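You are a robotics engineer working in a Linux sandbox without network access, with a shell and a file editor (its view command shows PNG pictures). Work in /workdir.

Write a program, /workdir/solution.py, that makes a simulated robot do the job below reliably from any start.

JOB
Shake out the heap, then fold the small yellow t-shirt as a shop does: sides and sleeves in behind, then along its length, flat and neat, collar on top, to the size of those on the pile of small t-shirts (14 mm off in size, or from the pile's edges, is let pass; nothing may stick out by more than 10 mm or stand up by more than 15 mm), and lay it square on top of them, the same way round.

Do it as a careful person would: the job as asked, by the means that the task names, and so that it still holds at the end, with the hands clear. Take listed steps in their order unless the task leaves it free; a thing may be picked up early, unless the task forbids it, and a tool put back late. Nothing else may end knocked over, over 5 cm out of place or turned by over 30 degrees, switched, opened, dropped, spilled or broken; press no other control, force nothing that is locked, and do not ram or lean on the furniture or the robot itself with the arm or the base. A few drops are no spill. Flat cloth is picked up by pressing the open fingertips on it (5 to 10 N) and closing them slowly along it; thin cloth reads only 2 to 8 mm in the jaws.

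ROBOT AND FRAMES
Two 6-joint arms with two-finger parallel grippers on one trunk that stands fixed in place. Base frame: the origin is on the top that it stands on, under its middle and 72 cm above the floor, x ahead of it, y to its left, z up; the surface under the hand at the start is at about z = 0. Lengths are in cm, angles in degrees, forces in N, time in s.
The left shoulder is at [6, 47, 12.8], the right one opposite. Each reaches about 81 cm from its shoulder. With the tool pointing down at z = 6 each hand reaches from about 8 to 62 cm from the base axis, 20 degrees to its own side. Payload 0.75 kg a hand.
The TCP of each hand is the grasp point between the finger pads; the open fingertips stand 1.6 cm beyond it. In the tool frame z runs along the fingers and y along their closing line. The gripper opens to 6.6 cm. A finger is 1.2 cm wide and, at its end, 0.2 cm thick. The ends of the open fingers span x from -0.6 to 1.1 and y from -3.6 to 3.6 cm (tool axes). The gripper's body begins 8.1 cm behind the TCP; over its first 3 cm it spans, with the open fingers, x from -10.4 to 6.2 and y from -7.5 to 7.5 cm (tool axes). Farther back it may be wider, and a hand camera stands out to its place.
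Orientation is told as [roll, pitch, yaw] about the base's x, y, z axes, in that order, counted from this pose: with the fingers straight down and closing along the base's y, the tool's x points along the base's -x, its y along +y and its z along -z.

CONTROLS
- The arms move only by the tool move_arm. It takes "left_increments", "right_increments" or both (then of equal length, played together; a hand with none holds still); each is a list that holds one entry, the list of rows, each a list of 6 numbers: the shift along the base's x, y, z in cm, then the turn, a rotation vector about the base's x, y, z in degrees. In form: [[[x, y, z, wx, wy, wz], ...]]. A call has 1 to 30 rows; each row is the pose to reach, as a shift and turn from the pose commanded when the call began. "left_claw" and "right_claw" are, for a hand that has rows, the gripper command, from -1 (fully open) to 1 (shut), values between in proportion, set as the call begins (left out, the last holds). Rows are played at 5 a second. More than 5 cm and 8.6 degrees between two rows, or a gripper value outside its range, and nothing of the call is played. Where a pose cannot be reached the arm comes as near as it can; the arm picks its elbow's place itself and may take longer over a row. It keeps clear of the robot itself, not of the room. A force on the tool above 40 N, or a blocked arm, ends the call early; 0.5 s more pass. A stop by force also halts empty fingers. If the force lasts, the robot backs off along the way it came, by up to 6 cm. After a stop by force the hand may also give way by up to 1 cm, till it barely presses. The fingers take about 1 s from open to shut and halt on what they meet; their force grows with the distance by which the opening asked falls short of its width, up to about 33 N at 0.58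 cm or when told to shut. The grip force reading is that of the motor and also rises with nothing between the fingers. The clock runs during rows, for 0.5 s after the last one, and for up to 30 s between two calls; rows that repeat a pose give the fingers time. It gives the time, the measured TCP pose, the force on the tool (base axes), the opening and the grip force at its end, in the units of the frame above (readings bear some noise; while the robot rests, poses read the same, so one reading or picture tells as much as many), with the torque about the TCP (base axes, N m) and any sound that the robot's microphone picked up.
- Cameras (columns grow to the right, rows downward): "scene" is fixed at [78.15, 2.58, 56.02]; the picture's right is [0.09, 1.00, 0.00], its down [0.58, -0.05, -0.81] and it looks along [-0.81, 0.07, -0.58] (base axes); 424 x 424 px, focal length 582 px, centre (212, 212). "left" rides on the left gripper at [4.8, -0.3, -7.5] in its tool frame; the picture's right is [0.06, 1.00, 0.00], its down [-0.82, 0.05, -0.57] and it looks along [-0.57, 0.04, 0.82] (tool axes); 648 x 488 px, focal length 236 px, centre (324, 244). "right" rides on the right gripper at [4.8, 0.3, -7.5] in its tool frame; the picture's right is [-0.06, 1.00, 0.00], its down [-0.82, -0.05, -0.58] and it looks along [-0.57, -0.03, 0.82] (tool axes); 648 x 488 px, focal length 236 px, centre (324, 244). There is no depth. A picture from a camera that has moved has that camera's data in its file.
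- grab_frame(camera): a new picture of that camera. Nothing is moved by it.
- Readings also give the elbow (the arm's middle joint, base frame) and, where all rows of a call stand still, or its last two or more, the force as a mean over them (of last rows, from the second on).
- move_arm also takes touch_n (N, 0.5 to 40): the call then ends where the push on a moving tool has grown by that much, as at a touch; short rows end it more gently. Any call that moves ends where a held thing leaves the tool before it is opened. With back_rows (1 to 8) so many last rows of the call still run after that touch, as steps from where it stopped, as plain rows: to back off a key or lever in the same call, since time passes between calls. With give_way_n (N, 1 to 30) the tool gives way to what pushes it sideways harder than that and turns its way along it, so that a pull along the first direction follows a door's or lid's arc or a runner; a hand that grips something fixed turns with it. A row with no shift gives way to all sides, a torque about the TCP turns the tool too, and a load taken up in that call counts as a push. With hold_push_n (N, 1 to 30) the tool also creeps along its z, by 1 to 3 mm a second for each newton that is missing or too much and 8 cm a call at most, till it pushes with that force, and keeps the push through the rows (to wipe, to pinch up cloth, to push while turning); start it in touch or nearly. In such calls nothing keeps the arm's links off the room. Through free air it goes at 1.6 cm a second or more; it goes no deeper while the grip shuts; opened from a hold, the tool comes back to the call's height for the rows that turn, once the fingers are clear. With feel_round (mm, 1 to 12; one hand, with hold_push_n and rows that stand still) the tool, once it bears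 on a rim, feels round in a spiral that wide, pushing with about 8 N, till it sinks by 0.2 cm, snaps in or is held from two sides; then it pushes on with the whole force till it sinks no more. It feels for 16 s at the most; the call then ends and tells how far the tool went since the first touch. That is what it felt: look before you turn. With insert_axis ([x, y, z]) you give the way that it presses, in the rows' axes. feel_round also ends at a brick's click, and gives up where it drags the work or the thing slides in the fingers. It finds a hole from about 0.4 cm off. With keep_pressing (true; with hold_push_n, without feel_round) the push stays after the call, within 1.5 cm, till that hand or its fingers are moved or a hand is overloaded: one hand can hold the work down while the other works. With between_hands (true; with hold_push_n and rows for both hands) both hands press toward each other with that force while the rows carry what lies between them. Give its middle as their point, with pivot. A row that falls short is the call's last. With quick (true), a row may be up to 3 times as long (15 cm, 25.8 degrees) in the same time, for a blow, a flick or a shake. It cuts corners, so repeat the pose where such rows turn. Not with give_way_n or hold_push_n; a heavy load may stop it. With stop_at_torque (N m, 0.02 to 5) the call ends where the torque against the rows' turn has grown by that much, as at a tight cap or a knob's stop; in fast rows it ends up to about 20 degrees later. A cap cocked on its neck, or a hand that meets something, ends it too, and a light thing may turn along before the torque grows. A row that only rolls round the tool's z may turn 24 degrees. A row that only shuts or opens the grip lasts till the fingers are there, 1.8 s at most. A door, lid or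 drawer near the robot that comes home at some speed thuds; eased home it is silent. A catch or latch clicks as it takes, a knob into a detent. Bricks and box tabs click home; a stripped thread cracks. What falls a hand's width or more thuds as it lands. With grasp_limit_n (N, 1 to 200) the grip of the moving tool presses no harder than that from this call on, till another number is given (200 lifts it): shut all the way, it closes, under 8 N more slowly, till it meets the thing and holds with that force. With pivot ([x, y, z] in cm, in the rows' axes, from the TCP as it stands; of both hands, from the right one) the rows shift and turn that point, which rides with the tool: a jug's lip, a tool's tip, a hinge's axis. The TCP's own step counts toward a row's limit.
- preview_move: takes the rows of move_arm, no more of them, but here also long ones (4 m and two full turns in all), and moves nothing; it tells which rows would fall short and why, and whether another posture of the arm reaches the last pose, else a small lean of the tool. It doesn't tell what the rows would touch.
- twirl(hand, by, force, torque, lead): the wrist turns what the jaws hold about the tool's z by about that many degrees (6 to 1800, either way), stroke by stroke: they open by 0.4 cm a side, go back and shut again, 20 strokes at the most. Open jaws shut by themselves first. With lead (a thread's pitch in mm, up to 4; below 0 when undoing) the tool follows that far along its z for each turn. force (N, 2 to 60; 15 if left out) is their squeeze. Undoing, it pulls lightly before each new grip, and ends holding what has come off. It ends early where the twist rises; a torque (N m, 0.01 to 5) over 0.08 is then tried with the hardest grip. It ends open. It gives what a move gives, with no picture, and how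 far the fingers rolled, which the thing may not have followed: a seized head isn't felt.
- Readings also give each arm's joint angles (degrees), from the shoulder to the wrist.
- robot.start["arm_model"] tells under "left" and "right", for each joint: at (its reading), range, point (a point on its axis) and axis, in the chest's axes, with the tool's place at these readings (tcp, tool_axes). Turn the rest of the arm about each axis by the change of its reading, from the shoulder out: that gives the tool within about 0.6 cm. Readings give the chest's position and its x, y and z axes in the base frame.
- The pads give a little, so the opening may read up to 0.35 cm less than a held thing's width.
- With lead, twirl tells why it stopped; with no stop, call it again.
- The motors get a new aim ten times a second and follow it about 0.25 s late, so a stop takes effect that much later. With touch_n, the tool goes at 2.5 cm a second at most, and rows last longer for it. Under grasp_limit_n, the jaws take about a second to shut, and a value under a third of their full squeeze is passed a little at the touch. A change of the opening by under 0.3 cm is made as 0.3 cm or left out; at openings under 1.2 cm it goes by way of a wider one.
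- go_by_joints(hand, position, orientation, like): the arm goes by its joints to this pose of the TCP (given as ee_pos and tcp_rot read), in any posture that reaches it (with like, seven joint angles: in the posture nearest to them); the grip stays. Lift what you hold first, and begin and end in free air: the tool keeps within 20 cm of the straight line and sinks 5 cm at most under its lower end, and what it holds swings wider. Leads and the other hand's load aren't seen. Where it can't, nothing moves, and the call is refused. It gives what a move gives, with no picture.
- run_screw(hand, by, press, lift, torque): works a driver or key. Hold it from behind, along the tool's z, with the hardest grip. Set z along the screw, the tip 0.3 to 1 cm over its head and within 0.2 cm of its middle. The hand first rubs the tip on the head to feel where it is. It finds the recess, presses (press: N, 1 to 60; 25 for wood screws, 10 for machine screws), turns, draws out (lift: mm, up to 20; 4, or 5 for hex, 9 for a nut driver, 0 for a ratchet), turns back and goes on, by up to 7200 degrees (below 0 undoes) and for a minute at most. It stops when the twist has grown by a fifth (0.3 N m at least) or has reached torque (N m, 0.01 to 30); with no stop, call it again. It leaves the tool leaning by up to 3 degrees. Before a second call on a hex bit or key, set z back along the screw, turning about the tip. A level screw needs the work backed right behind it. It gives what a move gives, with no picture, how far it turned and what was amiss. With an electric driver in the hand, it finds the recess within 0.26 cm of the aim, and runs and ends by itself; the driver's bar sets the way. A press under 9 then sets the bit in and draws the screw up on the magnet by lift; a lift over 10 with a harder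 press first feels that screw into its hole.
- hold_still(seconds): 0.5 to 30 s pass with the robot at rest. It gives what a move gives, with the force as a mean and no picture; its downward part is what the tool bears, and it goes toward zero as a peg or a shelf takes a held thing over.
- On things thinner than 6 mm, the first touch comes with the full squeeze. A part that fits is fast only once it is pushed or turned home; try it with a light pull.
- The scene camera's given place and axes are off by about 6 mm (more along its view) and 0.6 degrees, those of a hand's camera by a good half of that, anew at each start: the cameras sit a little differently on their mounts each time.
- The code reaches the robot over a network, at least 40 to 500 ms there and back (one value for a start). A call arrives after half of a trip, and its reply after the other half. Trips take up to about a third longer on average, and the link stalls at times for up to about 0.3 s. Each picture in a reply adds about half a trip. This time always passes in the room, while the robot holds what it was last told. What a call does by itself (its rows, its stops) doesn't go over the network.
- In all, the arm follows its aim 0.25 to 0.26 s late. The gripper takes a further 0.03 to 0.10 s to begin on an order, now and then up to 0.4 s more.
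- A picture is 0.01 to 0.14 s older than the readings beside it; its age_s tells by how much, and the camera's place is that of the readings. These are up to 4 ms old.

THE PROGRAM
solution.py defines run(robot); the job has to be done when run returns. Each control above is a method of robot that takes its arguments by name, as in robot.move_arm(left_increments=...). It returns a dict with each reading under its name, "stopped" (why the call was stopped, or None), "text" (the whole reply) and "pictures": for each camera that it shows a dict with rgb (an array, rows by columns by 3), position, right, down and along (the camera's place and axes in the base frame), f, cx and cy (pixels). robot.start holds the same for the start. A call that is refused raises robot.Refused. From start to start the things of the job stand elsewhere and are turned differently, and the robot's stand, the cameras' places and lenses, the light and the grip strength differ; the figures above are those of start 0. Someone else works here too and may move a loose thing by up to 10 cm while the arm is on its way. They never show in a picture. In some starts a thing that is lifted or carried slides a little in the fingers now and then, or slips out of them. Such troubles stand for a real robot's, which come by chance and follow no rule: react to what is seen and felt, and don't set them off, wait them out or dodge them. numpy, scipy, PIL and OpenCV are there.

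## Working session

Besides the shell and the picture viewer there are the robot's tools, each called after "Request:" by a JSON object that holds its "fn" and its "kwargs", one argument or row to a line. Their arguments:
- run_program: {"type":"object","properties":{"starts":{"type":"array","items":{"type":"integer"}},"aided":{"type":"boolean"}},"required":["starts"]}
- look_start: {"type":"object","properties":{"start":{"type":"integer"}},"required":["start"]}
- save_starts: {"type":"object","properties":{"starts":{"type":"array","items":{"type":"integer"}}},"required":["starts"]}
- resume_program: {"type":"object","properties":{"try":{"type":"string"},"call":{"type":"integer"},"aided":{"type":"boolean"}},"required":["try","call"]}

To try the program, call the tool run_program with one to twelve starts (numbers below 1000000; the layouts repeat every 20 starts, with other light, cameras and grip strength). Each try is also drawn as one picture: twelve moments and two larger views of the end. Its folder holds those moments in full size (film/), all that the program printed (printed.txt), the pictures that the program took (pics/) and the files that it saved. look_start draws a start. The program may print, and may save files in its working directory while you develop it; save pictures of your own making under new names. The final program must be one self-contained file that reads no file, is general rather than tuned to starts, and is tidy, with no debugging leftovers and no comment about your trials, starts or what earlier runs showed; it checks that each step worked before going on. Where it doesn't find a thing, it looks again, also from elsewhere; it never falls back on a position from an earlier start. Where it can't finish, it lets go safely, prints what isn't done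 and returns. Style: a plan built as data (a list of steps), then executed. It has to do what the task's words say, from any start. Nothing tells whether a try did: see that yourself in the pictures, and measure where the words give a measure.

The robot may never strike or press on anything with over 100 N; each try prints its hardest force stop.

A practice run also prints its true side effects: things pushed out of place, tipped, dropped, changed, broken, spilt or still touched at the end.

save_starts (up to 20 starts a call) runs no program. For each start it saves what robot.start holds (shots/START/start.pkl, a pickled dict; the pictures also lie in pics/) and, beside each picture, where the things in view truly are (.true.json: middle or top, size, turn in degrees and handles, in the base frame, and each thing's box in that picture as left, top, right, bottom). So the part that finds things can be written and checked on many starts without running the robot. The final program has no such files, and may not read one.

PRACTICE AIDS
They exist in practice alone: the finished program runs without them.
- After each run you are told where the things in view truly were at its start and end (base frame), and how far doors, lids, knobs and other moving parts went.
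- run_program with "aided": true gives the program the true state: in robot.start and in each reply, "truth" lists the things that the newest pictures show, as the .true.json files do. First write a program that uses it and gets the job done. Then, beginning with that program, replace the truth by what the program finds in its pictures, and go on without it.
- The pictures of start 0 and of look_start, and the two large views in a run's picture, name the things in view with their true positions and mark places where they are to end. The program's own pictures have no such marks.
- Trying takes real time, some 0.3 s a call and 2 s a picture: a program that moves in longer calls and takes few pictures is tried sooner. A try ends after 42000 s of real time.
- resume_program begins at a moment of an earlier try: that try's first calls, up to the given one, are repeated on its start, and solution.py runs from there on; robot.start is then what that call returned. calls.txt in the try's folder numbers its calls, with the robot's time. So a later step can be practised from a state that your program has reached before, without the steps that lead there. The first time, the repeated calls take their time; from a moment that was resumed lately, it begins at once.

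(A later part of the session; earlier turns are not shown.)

```bash
cd /workdir && cat src/h_routes.py src/i_job.py
```

```text
# ---------------------------------------------------------------- the routes of the hands

class Lay(NamedTuple):
    """How a hanging shirt is drawn out on the table."""
    end: np.ndarray  # Where the hands let go.
    course: float
    run: float
    lean: float = 0.0
    brush: tuple = (0.0, 1.4)  # How much farther the opened fingers go, and at which height.

    @property
    def line(self):
        """The azimuth from the right hand to the left one."""
        return (self.course + 120) % 180 - 30


AWAY = Lay(at((46.5, 4.5), 1.3), 0, 30)
SIDEWAYS = Lay(at((27, -5.5), 1.0), -90, 21.5, 20, (4.5, 0.4))
INWARD = Lay(at((14, 3), 1.2), 192, 35, 20, (1.5, 1.3))
END_DROP, HEM_DROP, HEM_SPAN, WIDEST_SPAN = 28, 33, 23.5, 36
FOLDING_PLACE = Frame(at((47.05, 6.4)), 12.0)
# How far from the middle line the right (-1) and the left (1) side are creased, at the collar and at the hem.
# The creases run together, so that the lower half stays hidden behind the upper one.
CREASES = {-1: (6.9, 6.2), 1: (7.1, 5.9)}
SIDE_LIFTS = {-1: (13.0, 9.3), 1: (12.0, 8.3)}
LIFT_INSET, LIFT_GAP, LIFT_STRETCH, UPPER_HALF = 1.3, 6.5, 1.4, 18.5
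BULGE = 0.3  # The side that is folded last bulges, which shifts the middle of the shirt to the left.
TUCK, LAYING_LEAN = 17, 25  # The fingertips turn toward each other by TUCK, which keeps the hanging halves narrow.


class Hang:
    """A shirt that hangs from both hands by its drop."""

    def __init__(self, grips, drop, span=None):
        self.points, self.drop = {hand: grip.point for hand, grip in grips.items()}, drop
        apart = self.points["left"] - self.points["right"]
        self.line, self.span = 90 + wrap(azimuth(apart) - 90), span or min(norm(apart) - 2, WIDEST_SPAN)

    def held(self, middle, z, line, slack=0.0, lean=0.0, toward=0.0):
        return {hand: wish(at(middle + SIDE[hand] * (self.span - slack) / 2 * heading(line), z),
                           line - self.line, lean, toward) for hand in HANDS}

    def lift(self, middle=MIDDLE, line=90):
        start, spin = np.mean(list(self.points.values()), 0), line - self.line
        return [{hand: wish(at(point + 0.2 * (middle - start), 7)) for hand, point in self.points.items()},
                self.held((start + middle) / 2, self.drop / 2 + 7, self.line + 0.3 * spin, 1),
                self.held(middle, self.drop + 3, self.line + 0.7 * spin), self.held(middle, self.drop + 5, line)]

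    def lay(self, lay):
        """The last station is where the opened fingers brush to."""
        stations = ((lay.run, self.drop + 2.5, 0, 0), (lay.run - 0.5, min(self.drop, lay.run), 0, 0),
                    (6, lay.end[2] + 2.7, 0.5, 0.7), (0, lay.end[2], 1, 1), (-lay.brush[0], lay.brush[1], 1, 1))
        return [self.held(lay.end - back * heading(lay.course), z, lay.line, slack, part * lay.lean, lay.course + 180)
                for back, z, slack, part in stations]


def showing_places(hang, stances, scene):
    """Where to hang the shirt so that the scene camera sees its lower end past the arms; the best first."""
    found = []
    for x, y, line in itertools.product((24, 30, 36, 42), (0, 6, 12), (70, 90, 110)):
        with contextlib.suppress(Setback):
            poses = eased({hand: Pose(tip, rot @ attitude(*stances[hand]))
                           for hand, (tip, rot) in hang.held(at((x, y)), hang.drop + 5, line).items()})
            targets = np.array([(x, y, z) + side * heading(line) for z in (2, 22) for side in (-5, 5)])
            sight = np.linspace(targets, scene.place, 25).reshape(-1, 1, 3)
            clear = min((norm(sight - arm_balls(*item)) - RADII).min() for item in poses.items())
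            inside = (scene.centre - abs(scene.pixels(targets) - scene.centre)).min()
            square = abs(unit(at(scene.place - (x, y, 0))) @ heading(line + 90))
            detour = norm(at((x, y)) - MIDDLE) / 40 + abs(line - 90) / 150
            found.append((min(clear, 4) / 4 + min(inside, 20) / 30 + 2 * min(square, 0.8) - detour, at((x, y)), line))
    return [place[1:] for place in sorted(found, key=lambda place: -place[0])]


def extent(patch, frame, axis, where, band=1.0):
    """The outline's least and greatest place across (axis 0) or down (axis 1), within a band of the other axis."""
    places = frame.place(patch.outline)
    within = places[abs(places[:, 1 - axis] - where) < band, axis]
    if not len(within):
        raise Spoilt("the shirt is out of shape")
    return within.min(), within.max()


def hem_rolled(patch, frame):
    return np.mean([np.ptp(extent(patch, frame, 1, across, 0.6)) for across in (-6, 0, 6)]) < HEM_MIDDLE[1] - 2


def crease(side, down):
    return np.interp(down, [0, HEM_MIDDLE[1]], CREASES[side])


def side_grips(patch, frame, side):
    """At both ends of the crease: on the shoulder and on the hem."""
    shoulder, hem = CREASES[side]
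    top, bottom = extent(patch, frame, 1, side * shoulder, 0.6)[0], extent(patch, frame, 1, side * hem, 0.6)[1]
    return [Grip(frame.point((shoulder, top + 2.6), side), frame.up + 90, 15, 3.0),
            Grip(frame.point((hem, bottom - 1.0), side), frame.up + 45 * side, 15, 3.4)]


def side_route(grips, frame, goal, side):
    """Lifts the crease till side and sleeve hang from it, then carries it out over them to its place in the goal."""
    def wishes(grip):
        across, down = frame.place(grip.point)
        height = np.interp(down, [0, HEM_MIDDLE[1]], SIDE_LIFTS[side])
        for out, z, leaning, stretch, part in ((-2, 3, 0, 0.5, 0), *[(-height, height, 0.4, 0.9, 0)] * 2,
                                               (-6.8, 6.3, 0.8, 0.9, 0), (-4.5, 3.4, 1, 0.9, 0.15),
                                               (-1, 1.3, 1, 0.5, 1), (0, 1.4, 1, 0.5, 1)):
            place = across + side * out, down + stretch * np.sign(down - HEM_MIDDLE[1] / 2)
            yield wish(at((1 - part) * frame.point(place) + part * goal.point(place), z),
                       part * wrap(goal.up - frame.up), 30 * leaning, frame.up - 90 * side)

    return [dict(zip(grips, station)) for station in zip(*map(wishes, grips.values()))]


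def length_route(span, fold, pile):
    """Lifts the strip by its fold, sets both hanging ends on the pile's collar edge and draws the fold to the other."""
    def station(frame, down, z, lean=0.0, tuck=TUCK):
        return {hand: Pose(at(frame.point((span / 2, down), SIDE[hand]), z),
                           attitude(frame.up - fold.up, lean, frame.up) @ attitude(0, tuck, fold.up - 90 * SIDE[hand]))
                for hand in HANDS}

    ridge, goal = LIFT_GAP / 2 - 0.7, Frame(pile.frame.point((-BULGE, 0)), pile.up)
    drop, end = UPPER_HALF - ridge, PILE_LENGTH / 2 - ridge
    return [station(fold, 0, 6, tuck=0), station(fold, 0, PILE_HEIGHT + drop + 1.5)] + [
        station(goal, down, PILE_HEIGHT + z, part * LAYING_LEAN)
        for down, z, part in ((-8.6, drop + 1.5, 0), (-8.2, drop - 1.9, 0), (-3.2, drop - 5.6, 0.2), (end - 4.4, 4.6, 0.7),
                              (end, 2.0, 1), (end + ridge + 1.5, 3.0, 1))]


def pat_route(pile):
    """Presses lightly on the folded shirt, spot by spot, from the sleeves down to the fold."""
    spots = [pile.frame.point((3.0, down), side * (-1) ** row) for row, down in enumerate((-3, -0.5, 2.5, 5.5))
             for side in (-1, 1)]
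    tips = [at(spot, PILE_HEIGHT + z) for spot in spots for z in (5, 1.0, 5)]
    return [eased({"right": Pose(tip, attitude(pile.up))}) for tip in [tips[0] + 5 * UP, *tips, tips[-1] + 8 * UP]]


SQUARE_Z = 0.2


def square_route(pile, depth):
    """Nudges both sides of the folded shirt in, to that depth within the pile's edges, from the fold up."""
    def station(out, down, z):
        return eased({hand: Pose(at(pile.frame.point((PILE_WIDTH / 2 + 0.6 + out, down), SIDE[hand]), PILE_HEIGHT + z),
                                 attitude(pile.up - 90 * SIDE[hand], 20)) for hand in HANDS})

    return [station(3.5, 2.5, 9), station(3.5, 2.5, 2.5),
            *(station(out, down, SQUARE_Z) for down in (2.5, -2, -6) for out in (3, -depth, 3)), station(4, -6, 9)]


# ---------------------------------------------------------------- the job

# Places (x, y, z, yaw, lean) of the left and the right hand from which the cameras' errors are found.
LOOKOUTS = [((22, 14, 21, 0, 0), (30, -35, 21, 0, 0)), ((38, 14, 16, -90, 0), (34, -30, 28, 90, 0)),
            ((36, 14, 26, -50, 28), (32, -16, 18, 60, 0))]
# Slants and bearings for close looks at the pile: from over its middle, and from over each of its corners.
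SIGHTS = ((8, 90), (25, 45), (25, 135), (25, 225), (25, 315))
MOST_SHAKES, MOST_LAYINGS, MOST_SETBACKS = 30, 3, 16


class Job(Hands):
    """The steps of the job. Each one ends by looking whether it has worked."""

    def __init__(self, robot):
        super().__init__(robot)
        self.scene = self.cloth = self.frame = self.pile = self.home = self.hem = self.stacked = None
        self.folded, self.spent = [], []
        self.shakes = self.hem_shakes = self.layings = 0

    def take(self, *arguments, **options):
        self.cloth = None
        super().take(*arguments, **options)

    def look_over(self):
        views = [self.look(camera, picture) for camera, picture in self.robot.start["pictures"].items()
                 if self.state is self.robot.start or camera == "scene"]
        self.scene = next(view for view in views if view.camera == "scene")
        stations = [{hand: Pose(np.array(tip, float), attitude(yaw, lean, outward(hand, tip)))
                     for hand, (*tip, yaw, lean) in zip(HANDS, places)} for places in LOOKOUTS]
        for station in stations + [PARK]:
            self.move(station, step=10, rest=1)
            views += [self.look(hand) for hand in HANDS]
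        self.errors, support = fit_camera_errors(views)
        self.robot.say("cal", support, {k: np.round(v, 3).tolist() for k, v in self.errors.items()})  # DEV
        self.take_stock(*HANDS)
        if min(support.values()) < 100:
            raise Setback("the cameras do not agree")
        self.cloth = Cloth([view for view in views if view.camera in HANDS])
        self.pile = next(filter(None, map(pile_in, views)), None)
        self.find_pile()

    # ------------------------------------------------------------ shaking out

    def shake_out(self):
        """Hangs the shirt by two ends, then by its hem, until it lies flat and face up with its collar away."""
        self.folded, self.hem_shakes = [], 0
        while True:
            cloth = self.cloth = self.cloth or self.survey()
            if cloth.patch.area < 60:
                self.look_over()
                raise Setback("the shirt is not in sight")
            match = best_match(cloth.patch)
            flat = match.filled > 0.8 and all(match.near(place, side, 4.5) > 0.25
                                              for place in (NECK, HEM_CORNER) for side in (1, -1))
            face_up = flowers_face_up(cloth, match.frame) if flat else None
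            self.robot.say("state", round(match.score, 2), round(match.filled, 2), flat, face_up, round(match.frame.up))  # DEV
            placed = abs(wrap(match.frame.up - FOLDING_PLACE.up)) < 15 and norm(match.frame.origin - FOLDING_PLACE.origin) < 8
            if face_up and placed and not hem_rolled(cloth.patch, match.frame):
                self.frame, self.hem = match.frame, None
                return
            self.shakes += 1
            if self.shakes > MOST_SHAKES:
                raise Setback("the shirt will not lie flat")
            ends = [end for end in cloth.loose_ends() if self.pile.beyond(end.point) > 3.5]
            hems = self.likely_hems(cloth, ends, match, face_up) if len(ends) > 1 and self.hem_shakes < 3 else []
            if not any(self.hang_by_hem(cloth, *hem) for hem in hems):
                self.hem, self.hem_shakes = None, 0
                if not self.shake_by_ends(cloth, ends):
                    self.draw_in(cloth)

    def likely_hems(self, cloth, ends, match, face_up):
        """Pairs of corners that may be the hem's, and whether the first of them is known to be the left hand's."""
        matched = {hand: match.frame.point(HEM_CORNER, SIDE[hand] * (-1 if face_up is False else 1)) for hand in HANDS}
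        for places, known in filter(None, [face_up is not None and (matched, True), self.hem,
                                           match.score > 0.36 and (matched, False)]):
            corners = [min(ends, key=lambda end: norm(end.point - places[hand]) - 3 * end.worth) for hand in HANDS]
            if all(norm(corner.point - places[hand]) < 4 for hand, corner in zip(HANDS, corners)):
                yield corners, known
        corners = max(itertools.combinations(ends, 2), key=lambda pair: cloth.hem_likeness(*pair))
        if cloth.hem_likeness(*corners) > 0.25:
            yield corners, False

    def hang_by_hem(self, cloth, corners, known):
        """Lays the shirt out from its hem; if that would leave it face down, lays it sideways to change hands."""
        grips = [corner_grip(corner) for corner in corners]

        def route(shares):
            hang = Hang(shares, HEM_DROP, HEM_SPAN)
            crossed = abs(wrap(azimuth(grips[0].point - grips[1].point) - 90)) > 125
            if not known or (shares["left"] is grips[0]) != crossed:
                return hang.lift() + hang.lay(SIDEWAYS if known and crossed else INWARD)

        try:
            hold = choose_hold(grips, route)
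        except Setback:
            return False
        hang, right_way = Hang(hold.grips, HEM_DROP, HEM_SPAN), hold.grips["left"] is grips[0] if known else None
        shows = [] if known else showing_places(hang, hold.stances, self.scene)[:5:4]
        self.take(cloth, hold)
        self.hem, self.hem_shakes = None, self.hem_shakes + 1
        self.carry(hang.lift(*shows[0]) if shows else hang.lift(), step=7)
        for middle, line in shows:
            if right_way is None:
                self.carry([hang.held(middle, HEM_DROP + 5, line)], rest=2)
                right_way = front_faces_away(self.look("scene"), *(self.pose(hand).tip for hand in HANDS))
                self.robot.say("facing", right_way, middle, line)  # DEV
        lay = hang.lay(SIDEWAYS if right_way is False else INWARD)
        self.carry(lay[:-1], step=6)
        self.let_go(lay[-1])
        self.hem = ({OTHER[hand] if right_way is False else hand: at(pose.tip) for hand, pose in lay[-1].items()},
                    right_way is not None)
        self.robot.say("did", "swap" if right_way is False else "hem")  # DEV
        return True

    def shake_by_ends(self, cloth, ends):
        """Shakes the shirt by two clear corners that lie far apart, at best by one that hung low the time before."""
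        def promise(pair):
            fresh = any(all(norm(end.point - point) > 12 for point in self.spent) for end in pair)
            return norm(pair[0].point - pair[1].point) * np.prod([min(end.worth, 0.45) for end in pair]) * (0.6 + fresh)

        def route(shares):
            return Hang(shares, END_DROP).lift() + Hang(shares, END_DROP, WIDEST_SPAN).lay(AWAY)

        pairs = [pair for pair in itertools.combinations(ends, 2) if norm(pair[0].point - pair[1].point) > 12]
        for pair in sorted(pairs, key=promise, reverse=True)[:6]:
            with contextlib.suppress(Setback):
                hold = choose_hold([corner_grip(end) for end in pair], route)
                break
        else:
            return False
        hang = Hang(hold.grips, END_DROP)
        self.take(cloth, hold, flat=False)
        self.carry(hang.lift(), step=8)
        self.draw_taut(hang)
        self.play({hand: [self.aim[hand].shifted(-6 * UP)] * 2 + [self.aim[hand]] * 2 for hand in HANDS}, quick=True)
        self.check_hold()
        lay = hang.lay(AWAY)
        self.carry(lay[:-1], step=6)
        self.let_go(lay[-1])
        self.spent = [at(pose.tip) for pose in lay[-1].values()]
        self.robot.say("did (ends)", round(hang.span, 1))  # DEV
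        return True

    def draw_taut(self, hang):
        """Parts the hands until the cloth holds them back."""
        self.take_stock(*HANDS)
        while hang.span < WIDEST_SPAN:
            hang.span = min(max(hang.span + 5, 25), WIDEST_SPAN)
            self.carry(hang.lift()[-1:])
            reached = norm(self.pose("left").tip - self.pose("right").tip)
            self.robot.say("stretch", round(hang.span, 1), round(reached, 1))  # DEV
            if hang.span - reached > 1.8:
                hang.span = reached - 1
                return

    def draw_in(self, cloth):
        """Picks the shirt up with one hand, wherever it can be pinched, and draws it out in the middle of the table."""
        cloth = Cloth(cloth.views, 3.0)
        spots = MAP[cloth.patch.depth > 2]
        beyond = self.pile.beyond(spots)

        def route(shares):
            return [{hand: wish(tip) for hand in shares} for tip in
                    (at(grip.point, 25), at(MIDDLE - (6, 0, 0), 40), at(MIDDLE + (10, 0, 0), 5), at(MIDDLE + (14, 0, 0), 1))]

        for k in np.random.default_rng(self.shakes).permutation(np.flatnonzero(abs(beyond - 1) > 4))[:20]:
            grip = Grip(spots[k], 0, 90, 4.5)
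            with contextlib.suppress(Setback):
                hold = choose_hold([grip], route)
                break
        else:
            raise Setback("no hand can get at the shirt")
        floor = PILE_HEIGHT if beyond[k] < 0 else 0.0
        self.take(Cloth(cloth.views, floor + 2), hold, floor, flat=False)
        self.carry(route(hold.grips), step=6)
        self.let_go()
        self.robot.say("did draw")  # DEV

    # ------------------------------------------------------------ folding

    def check_folds(self):
        """Finds the shirt anew, and whether it lies flat with the folded sides tucked in."""
        if self.cloth is None:
            self.cloth = self.survey(0.7 if self.folded else 0.3)
            if self.cloth.patch.area < 380:
                raise Spoilt("the shirt is bunched up")
            across, down = PATTERN.T
            limits = [side * (crease(side, down) + 0.7 if side in self.folded else CUFF_TOP[0]) for side in (-1, 1)]
            match = Match(self.cloth.patch, self.frame, np.c_[np.clip(across, *limits), down])
            self.frame = match.frame
            across, down = self.frame.place(self.cloth.patch.outline).T
            self.robot.say("edges", np.round(self.frame.origin, 1), round(self.frame.up), round(match.filled, 2), round(match.score, 2), np.round([extent(self.cloth.patch, self.frame, 0, d, 3.5) for d in (4, 11, 17, 25, 31)], 1).T.tolist(), self.robot.shirt and self.robot.shirt["top_z"])  # DEV
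            if match.filled < 0.8 or any((side * across - crease(side, down)).max() > 3.5 for side in self.folded):
                raise Spoilt("the shirt does not lie flat with its sides in")
        return self.cloth

    def fold_side(self, side):
        cloth, frame = self.check_folds(), self.frame
        goal = Frame(frame.point((1.5, 0), side), frame.up) if self.folded else FOLDING_PLACE

        def route(grips):
            return side_route(grips, frame, goal, side)

        hold = choose_hold(side_grips(cloth.patch, frame, side), route)
        stations = route(hold.grips)
        self.take(cloth, hold)
        self.carry(stations[:4], step=3.5)
        self.level_hands()
        self.carry(stations[4:-1], step=2.5)
        self.let_go(stations[-1], 2.2)
        self.robot.say("folded", side)  # DEV
        self.frame, self.folded = goal, self.folded + [side]
        self.check_folds()

    def level_hands(self):
        """Count the next move from the heights that the hands have got to, and keep the pull between them."""
        for hand in HANDS:
            rise = (self.pose(hand).tip - self.aim[hand].tip)[2] * UP
            self.command[hand], self.aim[hand] = self.command[hand].shifted(rise), self.aim[hand].shifted(rise)

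    def fold_onto_pile(self):
        cloth, frame = self.check_folds(), self.frame
        top, bottom = extent(cloth.patch, frame, 1, 0, 5.5)
        down = (top + bottom - HEM_MIDDLE[1]) / 2 + UPPER_HALF
        right, left = extent(cloth.patch, frame, 0, down)
        fold = Frame(frame.point(((left + right) / 2, down)), frame.up)

        grips = [Grip(frame.point((across, down)), frame.up, 0, LIFT_GAP, keeps_lean=True)
                 for across in (left - LIFT_INSET, right + LIFT_INSET)]
        span = left - right - 2 * LIFT_INSET - 1
        self.take(cloth, choose_hold(grips, lambda shares: shares["left"] is grips[0] and length_route(span, fold, self.pile)))
        span = norm(self.taken_at["left"].tip - self.taken_at["right"].tip) + LIFT_STRETCH
        self.robot.say("pinched", [self.gap(h) for h in HANDS], self.stances, round(span, 1))  # DEV
        self.take_stock(*HANDS)
        self.carry(length_route(span, fold, self.pile)[:3], step=3.5, rest=1)
        self.look("scene")  # DEV
        for seen in filter(None, (pile_in(self.look(hand)) for hand in HANDS)):
            if norm(seen.centre - self.pile.centre) > 2.5:
                self.pile = seen._replace(up=self.pile.up + wrap(2 * (seen.up - self.pile.up)) / 2)
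                self.carry(length_route(span, fold, self.pile)[2:3], step=3.5, rest=1)
        stations = length_route(span, fold, self.pile)
        for leg in stations[3:4], stations[4:-2], stations[-2:-1]:
            self.take_stock(*HANDS)
            self.carry(leg, step=3.3)
            self.robot.say("laid", [(np.round(self.pose(h).tip - self.aim[h].tip, 1).tolist(), self.gap(h)) for h in HANDS])  # DEV
        self.let_go(stations[-1], 2.8)
        self.robot.say("folded length", round(top, 1), round(bottom, 1), round(left - right, 1))  # DEV
        self.layings += 1
        if not self.stack_in([self.look(hand) for hand in HANDS]):
            raise Spoilt("the shirt is not on the pile")

    def pat_flat(self):
        self.park()
        first, *stations = pat_route(self.pile)
        self.go(*way(self.aim, first), step=10, rest=1, gaps={"right": 3.0})
        self.take_stock("right")
        self.go(*stations, step=3.1)

    def square_sides(self, depth):
        self.park()
        high, low, *stations = square_route(self.pile, depth)
        self.go(*way(self.aim, high), low, step=9, rest=1, gaps=dict.fromkeys(HANDS, 2.5))
        self.take_stock(*HANDS)
        for leg in stations[:2], stations[2:5], stations[5:8], stations[8:]:
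            self.go(*leg, step=2.3)
            self.robot.say("squared", [np.round([*self.pile.frame.place(self.pose(h).tip), self.pose(h).tip[2]], 1).tolist() for h in HANDS])  # DEV

    def neaten(self):
        self.pat_flat()
        self.square_sides(0.5)
        if (amiss := self.measure_stack()) and self.layings < MOST_LAYINGS:
            raise Spoilt(amiss)

    # ------------------------------------------------------------ the pile

    def stack_in(self, views):
        """The yellow shirt on the pile."""
        cloth = Cloth(views, STACK_HEIGHT, self.pile.beyond(MAP) < 10)
        return cloth if cloth.sights[0].area > 150 else None

    def pile_under(self, shirt):
        """The pile has moved as the shirt on it has."""
        was, pile = self.stacked
        return pile._replace(centre=shirt.frame.point(was.frame.place(pile.centre)), up=pile.up + shirt.up - was.up)

    def find_pile(self):
        """Looks at the pile from close by, and round about if it is not where it was."""
        self.park()
        places = [self.pile.centre] if self.pile else []
        for place, sight in itertools.product(places + [at((32, y)) for y in (-30, -45, -15)], SIGHTS[:2]):
            view = self.look_from(at(place, PILE_HEIGHT), *sight)
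            stack = self.stacked and self.stack_in([view])
            pile = self.pile_under(fit_box(stack.patch, self.pile.up)) if stack else pile_in(view)
            if pile:
                self.pile = pile
                self.robot.say("pile", np.round(pile.centre[:2], 1), round(pile.up), [(t["centre"][:2], round(wrap(t["yaw"] + 90))) for k, t in sorted(self.robot.things.items())[::-1] if "folded" in k])  # DEV
                return
        raise Setback("the pile is not in sight")

    def slide_pile(self, pushes):
        self.park()
        for _, push in sorted(pushes, key=lambda option: option[0])[:200]:
            with contextlib.suppress(Setback):
                hand, approach, stations = push_poses(push)
                break
        else:
            raise Setback("no hand can slide the pile")
        self.robot.say("push", hand, np.round(push.goal.centre[:2], 1), round(push.goal.up), "risk", round(push.risk, 2))  # DEV
        self.go(*approach, stations[0], step=9, rest=1, gaps={hand: FULL_GAP})
        self.take_stock(hand)
        self.pile = push.goal
        self.go(*stations[1:-2], step=2)
        self.go(*stations[-2:])
        self.find_pile()

    def fetch_pile(self):
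        self.find_pile()
        self.home = self.home or self.pile
        for _ in range(4):
            if out_of_hand(self.pile) < 0.5:
                self.park()
                return
            self.slide_pile(pushes_into_reach(self.pile, self.check_folds().patch.outline))
        raise Setback("the pile is not within reach of both hands")

    def return_pile(self):
        if self.home is None:
            return
        self.find_pile()
        for _ in range(4):
            if norm(self.pile.centre - self.home.centre) < 2.7 and abs(wrap(self.pile.up - self.home.up)) < 17:
                return
            self.slide_pile(pushes_toward(self.pile, self.home))
        raise Setback("the pile is not back in its place")

    def clear_pile(self):
        """Takes the shirt away if it has come to lie on the pile or against it."""
        self.stacked = None
        for _ in range(3):
            self.cloth = self.survey()
            if not (self.pile.beyond(self.cloth.patch.outline) < 0.5).any():
                with contextlib.suppress(Setback):
                    return self.find_pile()
            self.draw_in(self.cloth)
        raise Setback("the shirt is still on the pile")

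    def measure_stack(self):
        """What is amiss with the shirt on the pile, if anything."""
        self.park()
        stack = self.stack_in([self.look_from(at(self.pile.centre, STACK_HEIGHT), slant, self.pile.up + bearing)
                               for slant, bearing in SIGHTS])
        self.park()
        if not stack:
            raise Spoilt("the shirt is not on the pile")
        self.stacked = fit_box(stack.sights[0], self.pile.up), self.pile
        found = faults(stack, self.pile)
        self.robot.say("box", *faults.note, "top", self.robot.shirt and self.robot.shirt["top_z"], found)  # DEV
        return found and "the folded shirt " + " and ".join(found)

    def report(self):
        amiss = self.measure_stack()
        print(f"Not done: {amiss}" if amiss else "The shirt lies folded on the pile.")


class Step(NamedTuple):
    name: str
    action: object
    arguments: tuple = ()


SLIDE_BACK = Step("slide the pile back to its place", Job.return_pile)
PLAN = [Step("find the heap and the pile", Job.look_over),
        Step("shake the shirt out and lay it face up", Job.shake_out),
        Step("fold one side and its sleeve in behind", Job.fold_side, (-1,)),
        Step("fold the other side and its sleeve in behind", Job.fold_side, (1,)),
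        Step("slide the pile to where both hands reach it", Job.fetch_pile),
        Step("fold the shirt along its length onto the pile", Job.fold_onto_pile),
        Step("pat the shirt flat and neat", Job.neaten),
        SLIDE_BACK,
        Step("look the finished pile over", Job.report)]
START_OVER = [Step("take the shirt off the pile", Job.clear_pile), SLIDE_BACK, *PLAN[1:]]


def run(robot):
    job, steps, setbacks = Job(robot), list(PLAN), 0
    while steps:
        try:
            steps[0].action(job, *steps[0].arguments)
            steps.pop(0)
        except (Setback, robot.Refused) as trouble:
            print(f"Could not {steps[0].name}: {trouble}")
            robot.say("setback", steps[0].name[:9], trouble)  # DEV
            job.put_down()
            setbacks += 1
            if isinstance(trouble, Spoilt):
                steps = list(START_OVER)
            if setbacks >= MOST_SETBACKS:
                print("Not done: " + "; ".join(step.name for step in steps))
                steps = [SLIDE_BACK] if setbacks == MOST_SETBACKS else []
    job.park()
```

```bash
cd /workdir && cat src/a_base.py src/b_see.py src/c_move.py
```

```text
import contextlib
import itertools
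from typing import NamedTuple

import cv2
import numpy as np
from scipy.ndimage import (binary_fill_holes, distance_transform_edt, gaussian_filter1d, map_coordinates,
                           maximum_filter1d, minimum_filter1d)
from scipy.optimize import least_squares
from scipy.spatial import cKDTree
from scipy.spatial.transform import Rotation

# ---------------------------------------------------------------- geometry

HANDS = ("left", "right")
SIDE = {"left": 1, "right": -1}
OTHER = {"left": "right", "right": "left"}
SHOULDER = {hand: np.array([6.0, 47.0 * SIDE[hand], 12.8]) for hand in HANDS}
UPPER_ARM, FOREARM, WRIST_TO_TIP, TCP_TO_TIP = 30.6, 30.0, 21.6, 1.6
FULL_GAP = 6.6
UP = np.array([0.0, 0.0, 1.0])


def norm(v):
    return np.sqrt(np.square(v).sum(-1))


def unit(v):
    return np.asarray(v, float) / np.maximum(norm(v), 1e-9)[..., None]


def dot(a, b):
    return (a * b).sum(-1)


def cross(a, b):
    return a[..., [1, 2, 0]] * b[..., [2, 0, 1]] - a[..., [2, 0, 1]] * b[..., [1, 2, 0]]


def at(point, z=0.0):
    """The point at height z over or under the given one."""
    return np.array([point[0], point[1], z], float)


def heading(degrees):
    return np.array([np.cos(np.radians(degrees)), np.sin(np.radians(degrees)), 0.0])


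def azimuth(v):
    return np.degrees(np.arctan2(v[1], v[0]))


def wrap(degrees):
    return (degrees + 180) % 360 - 180


def turn(vector):
    """Rotation matrix of a rotation vector in degrees."""
    return cv2.Rodrigues(np.radians(np.asarray(vector, float)))[0]


def turn_between(a, b):
    return Rotation.from_matrix(b @ a.T).as_rotvec(degrees=True)


def attitude(yaw, lean=0.0, toward=None):
    """The fingers turned by yaw, their tips leaning toward an azimuth (the yaw, if none is given)."""
    return turn(lean * heading((yaw if toward is None else toward) - 90)) @ turn(yaw * UP)


class Pose(NamedTuple):
    """The point between the fingertips, and the hand's turn from pointing straight down."""
    tip: np.ndarray
    rot: np.ndarray

    @property
    def tcp(self):
        return self.tip + TCP_TO_TIP * self.rot[:, 2]

    def shifted(self, by):
        return Pose(self.tip + by, self.rot)

    def toward(self, other, part):
        return Pose(self.tip + part * (other.tip - self.tip),
                    turn(part * turn_between(self.rot, other.rot)) @ self.rot)


def outward(hand, point):
    """Azimuth of a point as seen from the hand's shoulder."""
    return azimuth(at(point) - SHOULDER[hand])


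def joint_lines(hand, pose):
    """A point on each of the six joint axes and its direction, from the shoulder out. Takes many poses at once."""
    shoulder, along = SHOULDER[hand], -pose.rot[..., 2]
    wrist = pose.tip - WRIST_TO_TIP * along
    reach, span = unit(wrist - shoulder), np.clip(norm(wrist - shoulder), 5, UPPER_ARM + FOREARM - 0.01)[..., None]
    across = unit(cross(UP, reach))
    ahead = (UPPER_ARM ** 2 + span ** 2 - FOREARM ** 2) / (2 * span)
    elbow = shoulder + ahead * reach + np.sqrt(UPPER_ARM ** 2 - ahead ** 2) * cross(reach, across)
    forearm = unit(wrist - elbow)
    hinge = unit(cross(forearm, along))
    return [(shoulder, UP), (shoulder, across), (elbow, across), (wrist, forearm), (wrist, hinge), (wrist, along)]


def bends(hand, pose):
    """The angles of the shoulder's lifting joint and of the elbow."""
    _, (shoulder, across), (elbow, _), (_, forearm) = joint_lines(hand, pose)[:4]
    pitches = [np.degrees(np.arctan2(cross(UP, link) @ across, link[2])) for link in (elbow - shoulder, forearm)]
    return np.diff(pitches, prepend=0)


def displaced(lines, offsets, point, rot):
    """Where a frame on the hand gets to when each joint is turned by its offset."""
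    for (origin, axis), offset in zip(lines[::-1], offsets[::-1]):
        step = turn(axis * offset)
        point, rot = origin + step @ (point - origin), step @ rot
    return point, rot


# Balls (x, y, z, radius) round the fingers, their rail, the camera, the motor and the wrist, from the fingertips.
HAND_BALLS = np.array([[0, 0, 1.5, 1.5], [0, -2, 6.5, 2.6], [0, 2, 6.5, 2.6], [0, -5, 11.2, 3.4], [0, 5, 11.2, 3.4],
                       [-3, 0, 12, 4], [7, 0, 13, 4.6], [0, 0, 17, 4], [0, 0, 21.6, 4.5]])
FOREARM_BALLS = np.linspace(0.2, 1, 5)[:, None]
RADII = np.r_[HAND_BALLS[:, 3], np.full(len(FOREARM_BALLS), 4.0)]


def arm_balls(hand, pose):
    """The middles of balls that cover the hand and the forearm."""
    (elbow, _), (wrist, _) = joint_lines(hand, pose)[2:4]
    return np.concatenate([pose.tip + HAND_BALLS[:, :3] @ pose.rot.swapaxes(-1, -2),
                           wrist[..., None, :] + FOREARM_BALLS * (elbow - wrist)[..., None, :]], -2)


def room_between(poses):
    a, b = (arm_balls(hand, poses[hand]) for hand in HANDS)
    return (norm(a[..., None, :] - b[..., None, :, :]) - RADII[:, None] - RADII).min((-1, -2))


def wrist_roll(hand, pose):
    hinge = joint_lines(hand, pose)[4][1]
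    return np.degrees(np.arctan2(dot(hinge, pose.rot[..., 0]), dot(hinge, pose.rot[..., 1])))


def in_reach(hand, pose, spare=1.0):
    """Whether the arm gets there with its wrist bent and clear of the table, the post, the wall and itself."""
    _, (shoulder, across), (elbow, _), (wrist, forearm), (_, hinge), (_, along) = joint_lines(hand, pose)
    bend = np.degrees(np.arccos(np.clip(dot(forearm, along), -1, 1)))
    balls, body = arm_balls(hand, pose), slice(3, len(HAND_BALLS))
    own_arm = [at(shoulder, 4)] + [shoulder + part * (elbow - shoulder)[..., None, :] for part in np.arange(0, 1, 0.2)]
    margins = [norm(wrist - shoulder) - 14, 59.8 - norm(wrist - shoulder), (elbow[..., 2] - 24) / 1.5,
               (bend - 12) / 6, (121 - bend) / 4, (dot(hinge, across) + 0.5) / 0.3,
               (dot(hinge, pose.rot[..., 1]) + 0.98) / 0.05, SHOULDER["left"][1] + 2.5 - elbow[..., 1],
               (balls[..., body, 2] - RADII[body]).min(-1),
               (norm(balls[..., :2]) - RADII - np.where(balls[..., 2] < 10, 4.0, 2.5)).min(-1),
               *((norm(balls[..., body, :] - spot) - RADII[body]).min(-1) - 5 for spot in own_arm)]
    return np.min(margins, 0) > spare
# ---------------------------------------------------------------- cameras

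CELL = 0.25
MAP_ORIGIN = np.array([-4.0, -68.0])
MAP = np.stack(np.meshgrid(np.arange(MAP_ORIGIN[0], 74, CELL), np.arange(MAP_ORIGIN[1], 50, CELL), [0.0],
                           indexing="ij"), -1)[:, :, 0]
# How far each camera's data may be off: six joint offsets, then the mount's shift and turn.
SPREAD = {"left": np.array([1.2, 0.5, 0.5, 3, 3, 3, 0.25, 0.25, 0.25, 0.3, 0.3, 0.3]),
          "right": np.array([1.2, 0.5, 0.5, 3, 3, 3, 0.25, 0.25, 0.25, 0.3, 0.3, 0.3]),
          "scene": np.array([0.5, 0.5, 0.8, 0.5, 0.5, 0.5])}

# Corners round one finger, from its tip.
FINGER = np.array([[-0.6, 0, 0], [0.6, 0, 0], [-0.6, 0.3, 0], [-1.6, 0, 7], [1.4, 0, 7], [-1.9, 4.5, 6], [1.4, 4.5, 6],
                   [-2, 5, 9], [3, 0, 9]])


def blur(image, sigma):
    return cv2.GaussianBlur(np.asarray(image, np.float32), (0, 0), sigma)


def disc(radius):
    return cv2.getStructuringElement(cv2.MORPH_ELLIPSE, (2 * radius + 1, 2 * radius + 1))


def grown(mask, radius):
    return cv2.dilate(mask.astype(np.uint8), disc(radius)) > 0


def shrunk(mask, radius):
    return cv2.erode(mask.astype(np.uint8), disc(radius)) > 0


def largest(mask):
    count, labels, stats, _ = cv2.connectedComponentsWithStats(mask.astype(np.uint8))
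    return labels == 1 + stats[1:, cv2.CC_STAT_AREA].argmax() if count > 1 else mask


class View:
    """One picture, its camera's place, and what each pixel shows by its colour."""

    def __init__(self, camera, picture, reading=None, gap=FULL_GAP, table_colour=None):
        self.camera, self.rgb, self.focal, self.reading, self.gap = camera, picture["rgb"], picture["f"], reading, gap
        self.centre = np.array([picture["cx"], picture["cy"]]) - 0.5
        axes = np.array([picture["right"], picture["down"], picture["along"]]).T
        self.told = np.array(picture["position"], float), Rotation.from_matrix(axes).as_matrix()
        self.place, self.axes = self.told
        self.lines = joint_lines(camera, reading) if camera in HANDS else []
        self.light = np.log(self.rgb.sum(2, dtype=np.float32) + 30)
        self._sort_colours(table_colour)

    def _sort_colours(self, known):
        """Colours are judged against the table's, which takes out the camera's cast and exposure."""
        smooth = blur(self.rgb, 0.8) + 3
        red, green, blue = np.log(smooth).transpose(2, 0, 1)
        warm, gold, level = red - green, green - blue, smooth.sum(2)
        rows, columns = np.indices(level.shape)
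        rays = self.rays(np.stack([columns, rows], -1))
        spots = self.place + rays * (self.place[2] / np.maximum(-rays[..., 2:], 1e-3))
        table = (abs(spots[..., 0] - 35) < 30) & (abs(spots[..., 1] + 5) < 50) & (warm + gold > 0.25) & (level > 130)
        if known:
            table &= (abs(warm - known[0]) < 0.12) & (abs(gold - known[1] - 1.5 * (warm - known[0])) < 0.1)
        if table.sum() < 2000:
            self.table_colour = known or [np.median(a) for a in (warm, gold, level)]
        else:
            self.table_colour = [np.median(a[table]) for a in (warm, gold, level)]
        warm0, gold0, level0 = self.table_colour
        self.tint = (gold - gold0) - 1.5 * (warm - warm0)
        self.pale = (gold0 + warm0) - (gold + warm)
        self.level = level / level0
        self.yellow = (self.tint > 0.23) & (self.pale < 0.35) & (self.level > 0.2)
        self.white = (self.pale > 0.4) & (self.level > 0.7)
        self.petal = (self.tint < -0.25) & (self.level > 0.3)
        self.wood = shrunk((abs(self.tint) < 0.2) & (abs(self.pale) < 0.4) & (self.level > 0.35), 2)

    def correct(self, error):
        (place, axes), self.error = self.told, error
        self.place, self.axes = displaced(self.lines, error[:-6], place + axes @ error[-6:-3], axes @ turn(error[-3:]))

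    def open_pixels(self):
        """The pixels that the camera's own fingers leave free."""
        fingers = np.zeros(self.light.shape, np.uint8)
        if self.reading:
            tip, rot = displaced(self.lines, self.error[:-6], *self.reading)
            for side in (1, -1):
                corners = tip + ((FINGER + [0, self.gap / 2, 0]) * [1, side, 1]) @ rot.T
                cv2.fillConvexPoly(fingers, cv2.convexHull(self.pixels(corners).astype(np.int32)), 1)
        return ~grown(fingers, 9)

    def rays(self, pixels):
        flat = (pixels - self.centre) / self.focal
        return np.concatenate([flat, np.ones_like(flat[..., :1])], -1) @ self.axes.T

    def spots(self, pixels, z=0.0):
        rays = self.rays(pixels)
        return self.place + rays * ((z - self.place[2]) / rays[..., 2:])

    def pixels(self, points):
        local = (points - self.place) @ self.axes
        return self.centre + self.focal * local[..., :2] / np.maximum(local[..., 2:], 1e-2)

    def sample(self, image, points):
        """The values that an image of this view has at a grid of points; zero outside of the view."""
        where = np.clip(self.pixels(points), -9, 9999).astype(np.float32)
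        return cv2.remap(np.asarray(image, np.float32), where, None, cv2.INTER_LINEAR)


def feature_matches(views):
    """Pairs of pixels that show the same spot of the room, for the pairs of views of one hand."""
    sift = cv2.SIFT_create(2000, contrastThreshold=0.01)
    found = [sift.detectAndCompute(cv2.cvtColor(view.rgb, cv2.COLOR_RGB2GRAY), None) for view in views]
    matches = []
    for (a, (keys_a, marks_a)), (b, (keys_b, marks_b)) in itertools.combinations(zip(views, found), 2):
        if a.camera != b.camera or min(len(keys_a), len(keys_b)) < 25:
            continue
        pairs = np.array([keys_a[best.queryIdx].pt + keys_b[best.trainIdx].pt
                          for best, second in cv2.BFMatcher().knnMatch(marks_a, marks_b, k=2)
                          if best.distance < 0.75 * second.distance]).reshape(-1, 4) - 0.25
        pairs = pairs[norm(pairs[:, :2] - pairs[:, 2:]) > 3]
        if len(pairs) < 25:
            continue
        _, agree = cv2.findEssentialMat((pairs[:, :2] - a.centre) / a.focal, (pairs[:, 2:] - b.centre) / b.focal,
                                        np.eye(3), cv2.RANSAC, 0.999, 1 / a.focal)
        if agree is not None and np.count_nonzero(agree) >= 22:
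            pairs = pairs[agree.ravel() > 0]
            matches.append((a, b, pairs[::1 + len(pairs) // 150]))
    return matches


def grain_map(view):
    """The table's grain as seen from straight above, and where the view shows it."""
    shown = (view.sample(view.wood, MAP) > 0.5) & (norm(MAP - at(view.place)) < 1.7 * view.place[2])
    light = view.sample(blur(view.light, 0.8), MAP) * shown
    fine, coarse = (blur(light, sigma) / (blur(shown, sigma) + 1e-4) for sigma in (0.7, 2.5))
    shown = shrunk(shown, 3)
    return np.clip(fine - coarse, -0.05, 0.05) * shown, shown


def grain_matches(views, search, half=14):
    """Pairs of pixels that show the same spot of the table, each with a weight for either direction."""
    matches = []
    grains = [grain_map(view) for view in views]
    wide = half + search
    for (a, (grain_a, shown_a)), (b, (grain_b, shown_b)) in itertools.combinations(zip(views, grains), 2):
        shared = cv2.blur(np.float32(shown_a & shown_b), (2 * half + 1, 2 * half + 1))
        rows = []
        for i, j in wide + 18 * np.argwhere(shared[wide:-wide:18, wide:-wide:18] > 0.97):
            score = cv2.matchTemplate(grain_b[i - wide:i + wide + 1, j - wide:j + wide + 1],
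                                      grain_a[i - half:i + half + 1, j - half:j + half + 1], cv2.TM_CCOEFF_NORMED)
            u, v = np.unravel_index(score.argmax(), score.shape)
            if score[u, v] < 0.55 or min(u, v) == 0 or max(u, v) == 2 * search:
                continue
            peak = score[u - 1:u + 2, v - 1:v + 2].astype(float)
            slope = np.array([peak[2, 1] - peak[0, 1], peak[1, 2] - peak[1, 0]]) / 2
            skew = (peak[0, 2] + peak[2, 0] - peak[2, 2] - peak[0, 0]) / 4
            curve = np.array([[2 * peak[1, 1] - peak[2, 1] - peak[0, 1], skew],
                              [skew, 2 * peak[1, 1] - peak[1, 2] - peak[1, 0]]])
            sharpness, directions = np.linalg.eigh(curve)
            if sharpness[0] > 1e-6:
                shift = np.clip(np.linalg.solve(curve, slope), -1, 1) + [u - search, v - search]
                weight = (directions * np.sqrt(sharpness / sharpness[1]) * [0.5, 1]).T
                rows.append(np.r_[a.pixels(MAP[i, j]), b.pixels(MAP[i, j] + at(shift * CELL)), weight.ravel()])
        if len(rows) > 3:
            matches.append((a, b, np.array(rows)))
    return matches


def fit_camera_errors(views):
    """The errors that make all views agree, and for each hand how many spots of the table bear them out."""
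    def errors(scaled):
        return {name: part * SPREAD[name] for name, part in zip(SPREAD, np.split(scaled, [12, 24]))}

    def off_line(a, b, pairs):
        rays_a, rays_b, base = a.rays(pairs[:, :2]), b.rays(pairs[:, 2:]), b.place - a.place
        plane_a, plane_b = np.cross(base, rays_a), np.cross(base, rays_b)
        scale = np.hypot(norm(plane_b @ a.axes[:, :2]), norm(plane_a @ b.axes[:, :2]))
        return a.focal * (rays_a * plane_b).sum(1) / scale

    def off_spot(a, b, rows):
        apart = (a.spots(rows[:, :2]) - b.spots(rows[:, 2:4]))[:, :2]
        return np.einsum("nij,nj->ni", rows[:, 4:].reshape(-1, 2, 2), apart) / 0.1

    def misfit(scaled):
        for view in views:
            view.correct(errors(scaled)[view.camera])
        off = np.concatenate([[0.0]] + [off_line(*m) for m in features] + [off_spot(*m).ravel() for m in grain])
        return np.r_[off / (1 + off ** 2) ** 0.4, 1.5 * scaled]

    features, grain, scaled = feature_matches(views), [], np.zeros(30)
    for search in (0, 12, 6):
        if search:
            grain = grain_matches(views, search)
        scaled = least_squares(misfit, scaled, max_nfev=30, ftol=1e-4).x
        misfit(scaled)
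    support = {hand: sum(int((norm(off_spot(*m)) < 1).sum()) for m in grain if hand in (m[0].camera, m[1].camera))
               for hand in HANDS}
    return errors(scaled), support


# ---------------------------------------------------------------- arms

SAG = 1.1  # A hand that has borne on something hangs lower by this much once it is free.
FRICTION = np.array([0.7, 0.4])  # Degrees by which the shoulder and the elbow stay behind their command.
MOST_ROWS, LONGEST_ROW = 30, np.array([4.95, 8.5])


class Setback(Exception):
    """A step did not work out."""


class Spoilt(Setback):
    """The shirt does not lie as it should and has to be shaken out again."""


def spaced(stations, step, turn_step):
    """The stations ({hand: pose}) with as many put in between as it takes to keep to these steps."""
    rows = stations[:1]
    for station in stations[1:]:
        legs = {hand: (pose, station.get(hand, pose)) for hand, pose in rows[-1].items()}
        count = max(max(norm(b.tcp - a.tcp) / step, norm(turn_between(a.rot, b.rot)) / turn_step) for a, b in legs.values())
        rows += [{hand: a.toward(b, part) for hand, (a, b) in legs.items()} for part in np.linspace(0, 1, int(count) + 2)[1:]]
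    return rows


class Arms:
    """Moves the fingertips to true poses, making up for friction and for the errors that the cameras have shown."""

    def __init__(self, robot):
        self.robot, self.state = robot, robot.start
        self.errors = {name: 0 * spread for name, spread in SPREAD.items()}
        self.command = {hand: self.reading(hand) for hand in HANDS}
        self.aim = dict(self.command)
        self.leads = dict.fromkeys(HANDS, 0 * FRICTION)
        self.table_colours = {}

    def reading(self, hand):
        rot = Rotation.from_euler("xyz", self.state[hand + "_tcp_rot"], degrees=True).as_matrix()
        return Pose(np.array(self.state[hand + "_ee_pos"]) - TCP_TO_TIP * rot[:, 2], rot)

    def pose(self, hand):
        reading = self.reading(hand)
        return Pose(*displaced(joint_lines(hand, reading), self.errors[hand][:6], *reading))

    def gap(self, hand):
        return self.state[hand + "_finger_gap"]

    def look(self, camera, picture=None):
        picture = picture or self.robot.grab_frame(camera=camera)["pictures"][camera]
        hand = (self.reading(camera), self.gap(camera)) if camera in HANDS else ()
        view = View(camera, picture, *hand, table_colour=self.table_colours.get(camera))
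        self.table_colours.setdefault(camera, view.table_colour)
        view.correct(self.errors[camera])
        return view

    def led(self, hand, pose, offsets=0):
        return Pose(*displaced(joint_lines(hand, pose), np.r_[0, self.leads[hand], 0, 0, 0] - offsets, *pose))

    def steer(self, hand, pose):
        """The command that brings the hand on from its last aim to this pose."""
        change = bends(hand, pose) - bends(hand, self.aim[hand])
        self.leads[hand] = np.clip(self.leads[hand] + 2.5 * change, -FRICTION, FRICTION)
        self.aim[hand], self.command[hand] = pose, self.led(hand, pose, self.errors[hand][:6])
        return self.command[hand]

    def play(self, paths, gaps=None, **options):
        """Plays one pose a row for each hand; gaps are the finger openings to set at the start."""
        rows = {hand: [self.command[hand]] + [self.steer(hand, pose) for pose in path] for hand, path in paths.items()}
        rows = spaced([dict(zip(rows, row)) for row in zip(*rows.values())], *LONGEST_ROW * (3 if "quick" in options else 1))
        for first in range(0, len(rows) - 1, MOST_ROWS):
            start, *played = rows[first:first + MOST_ROWS + 1]
            call = {hand + "_claw": float(1 - 2 * gap / FULL_GAP) for hand, gap in (gaps or {}).items() if hand in paths}
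            for hand, pose in start.items():
                call[hand + "_increments"] = [[np.r_[row[hand].tcp - pose.tcp, turn_between(pose.rot, row[hand].rot)].tolist()
                                               for row in played]]
            self.state = self.robot.move_arm(**call, **options)
            arrived = not self.state["stopped"] and all(norm(self.reading(hand).tip - pose.tip) < 5
                                                        for hand, pose in played[-1].items())
            if self.state["stopped"] or "hold_push_n" in options:
                self.leads.update(dict.fromkeys(paths, 0 * FRICTION))
                self.take_stock(*paths, sag=SAG)
            elif not arrived or "out of reach" in self.state["text"]:
                self.take_stock(*paths)
            if not arrived:
                return False
        return True

    def take_stock(self, *hands, sag=0.0):
        """Counts the next move from where these hands have got to, which makes up for their trailing."""
        for hand in hands:
            self.command[hand] = self.led(hand, self.reading(hand)).shifted(-sag * UP)
            self.aim[hand] = self.pose(hand).shifted(-sag * UP)

    def move(self, *stations, gaps=None, step=4.0, rest=0):
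        """Goes through stations ({hand: pose}) on straight lines, by step cm a row at the most."""
        options = {"quick": True} if step > LONGEST_ROW[0] else {}
        start = {hand: self.aim[hand] for station in stations for hand in station}
        rows = spaced([start, *stations], step, 20 if options else 7)
        return self.play({hand: [row[hand] for row in rows[1:] + rows[-1:] * rest] for hand in start}, gaps, **options)
```

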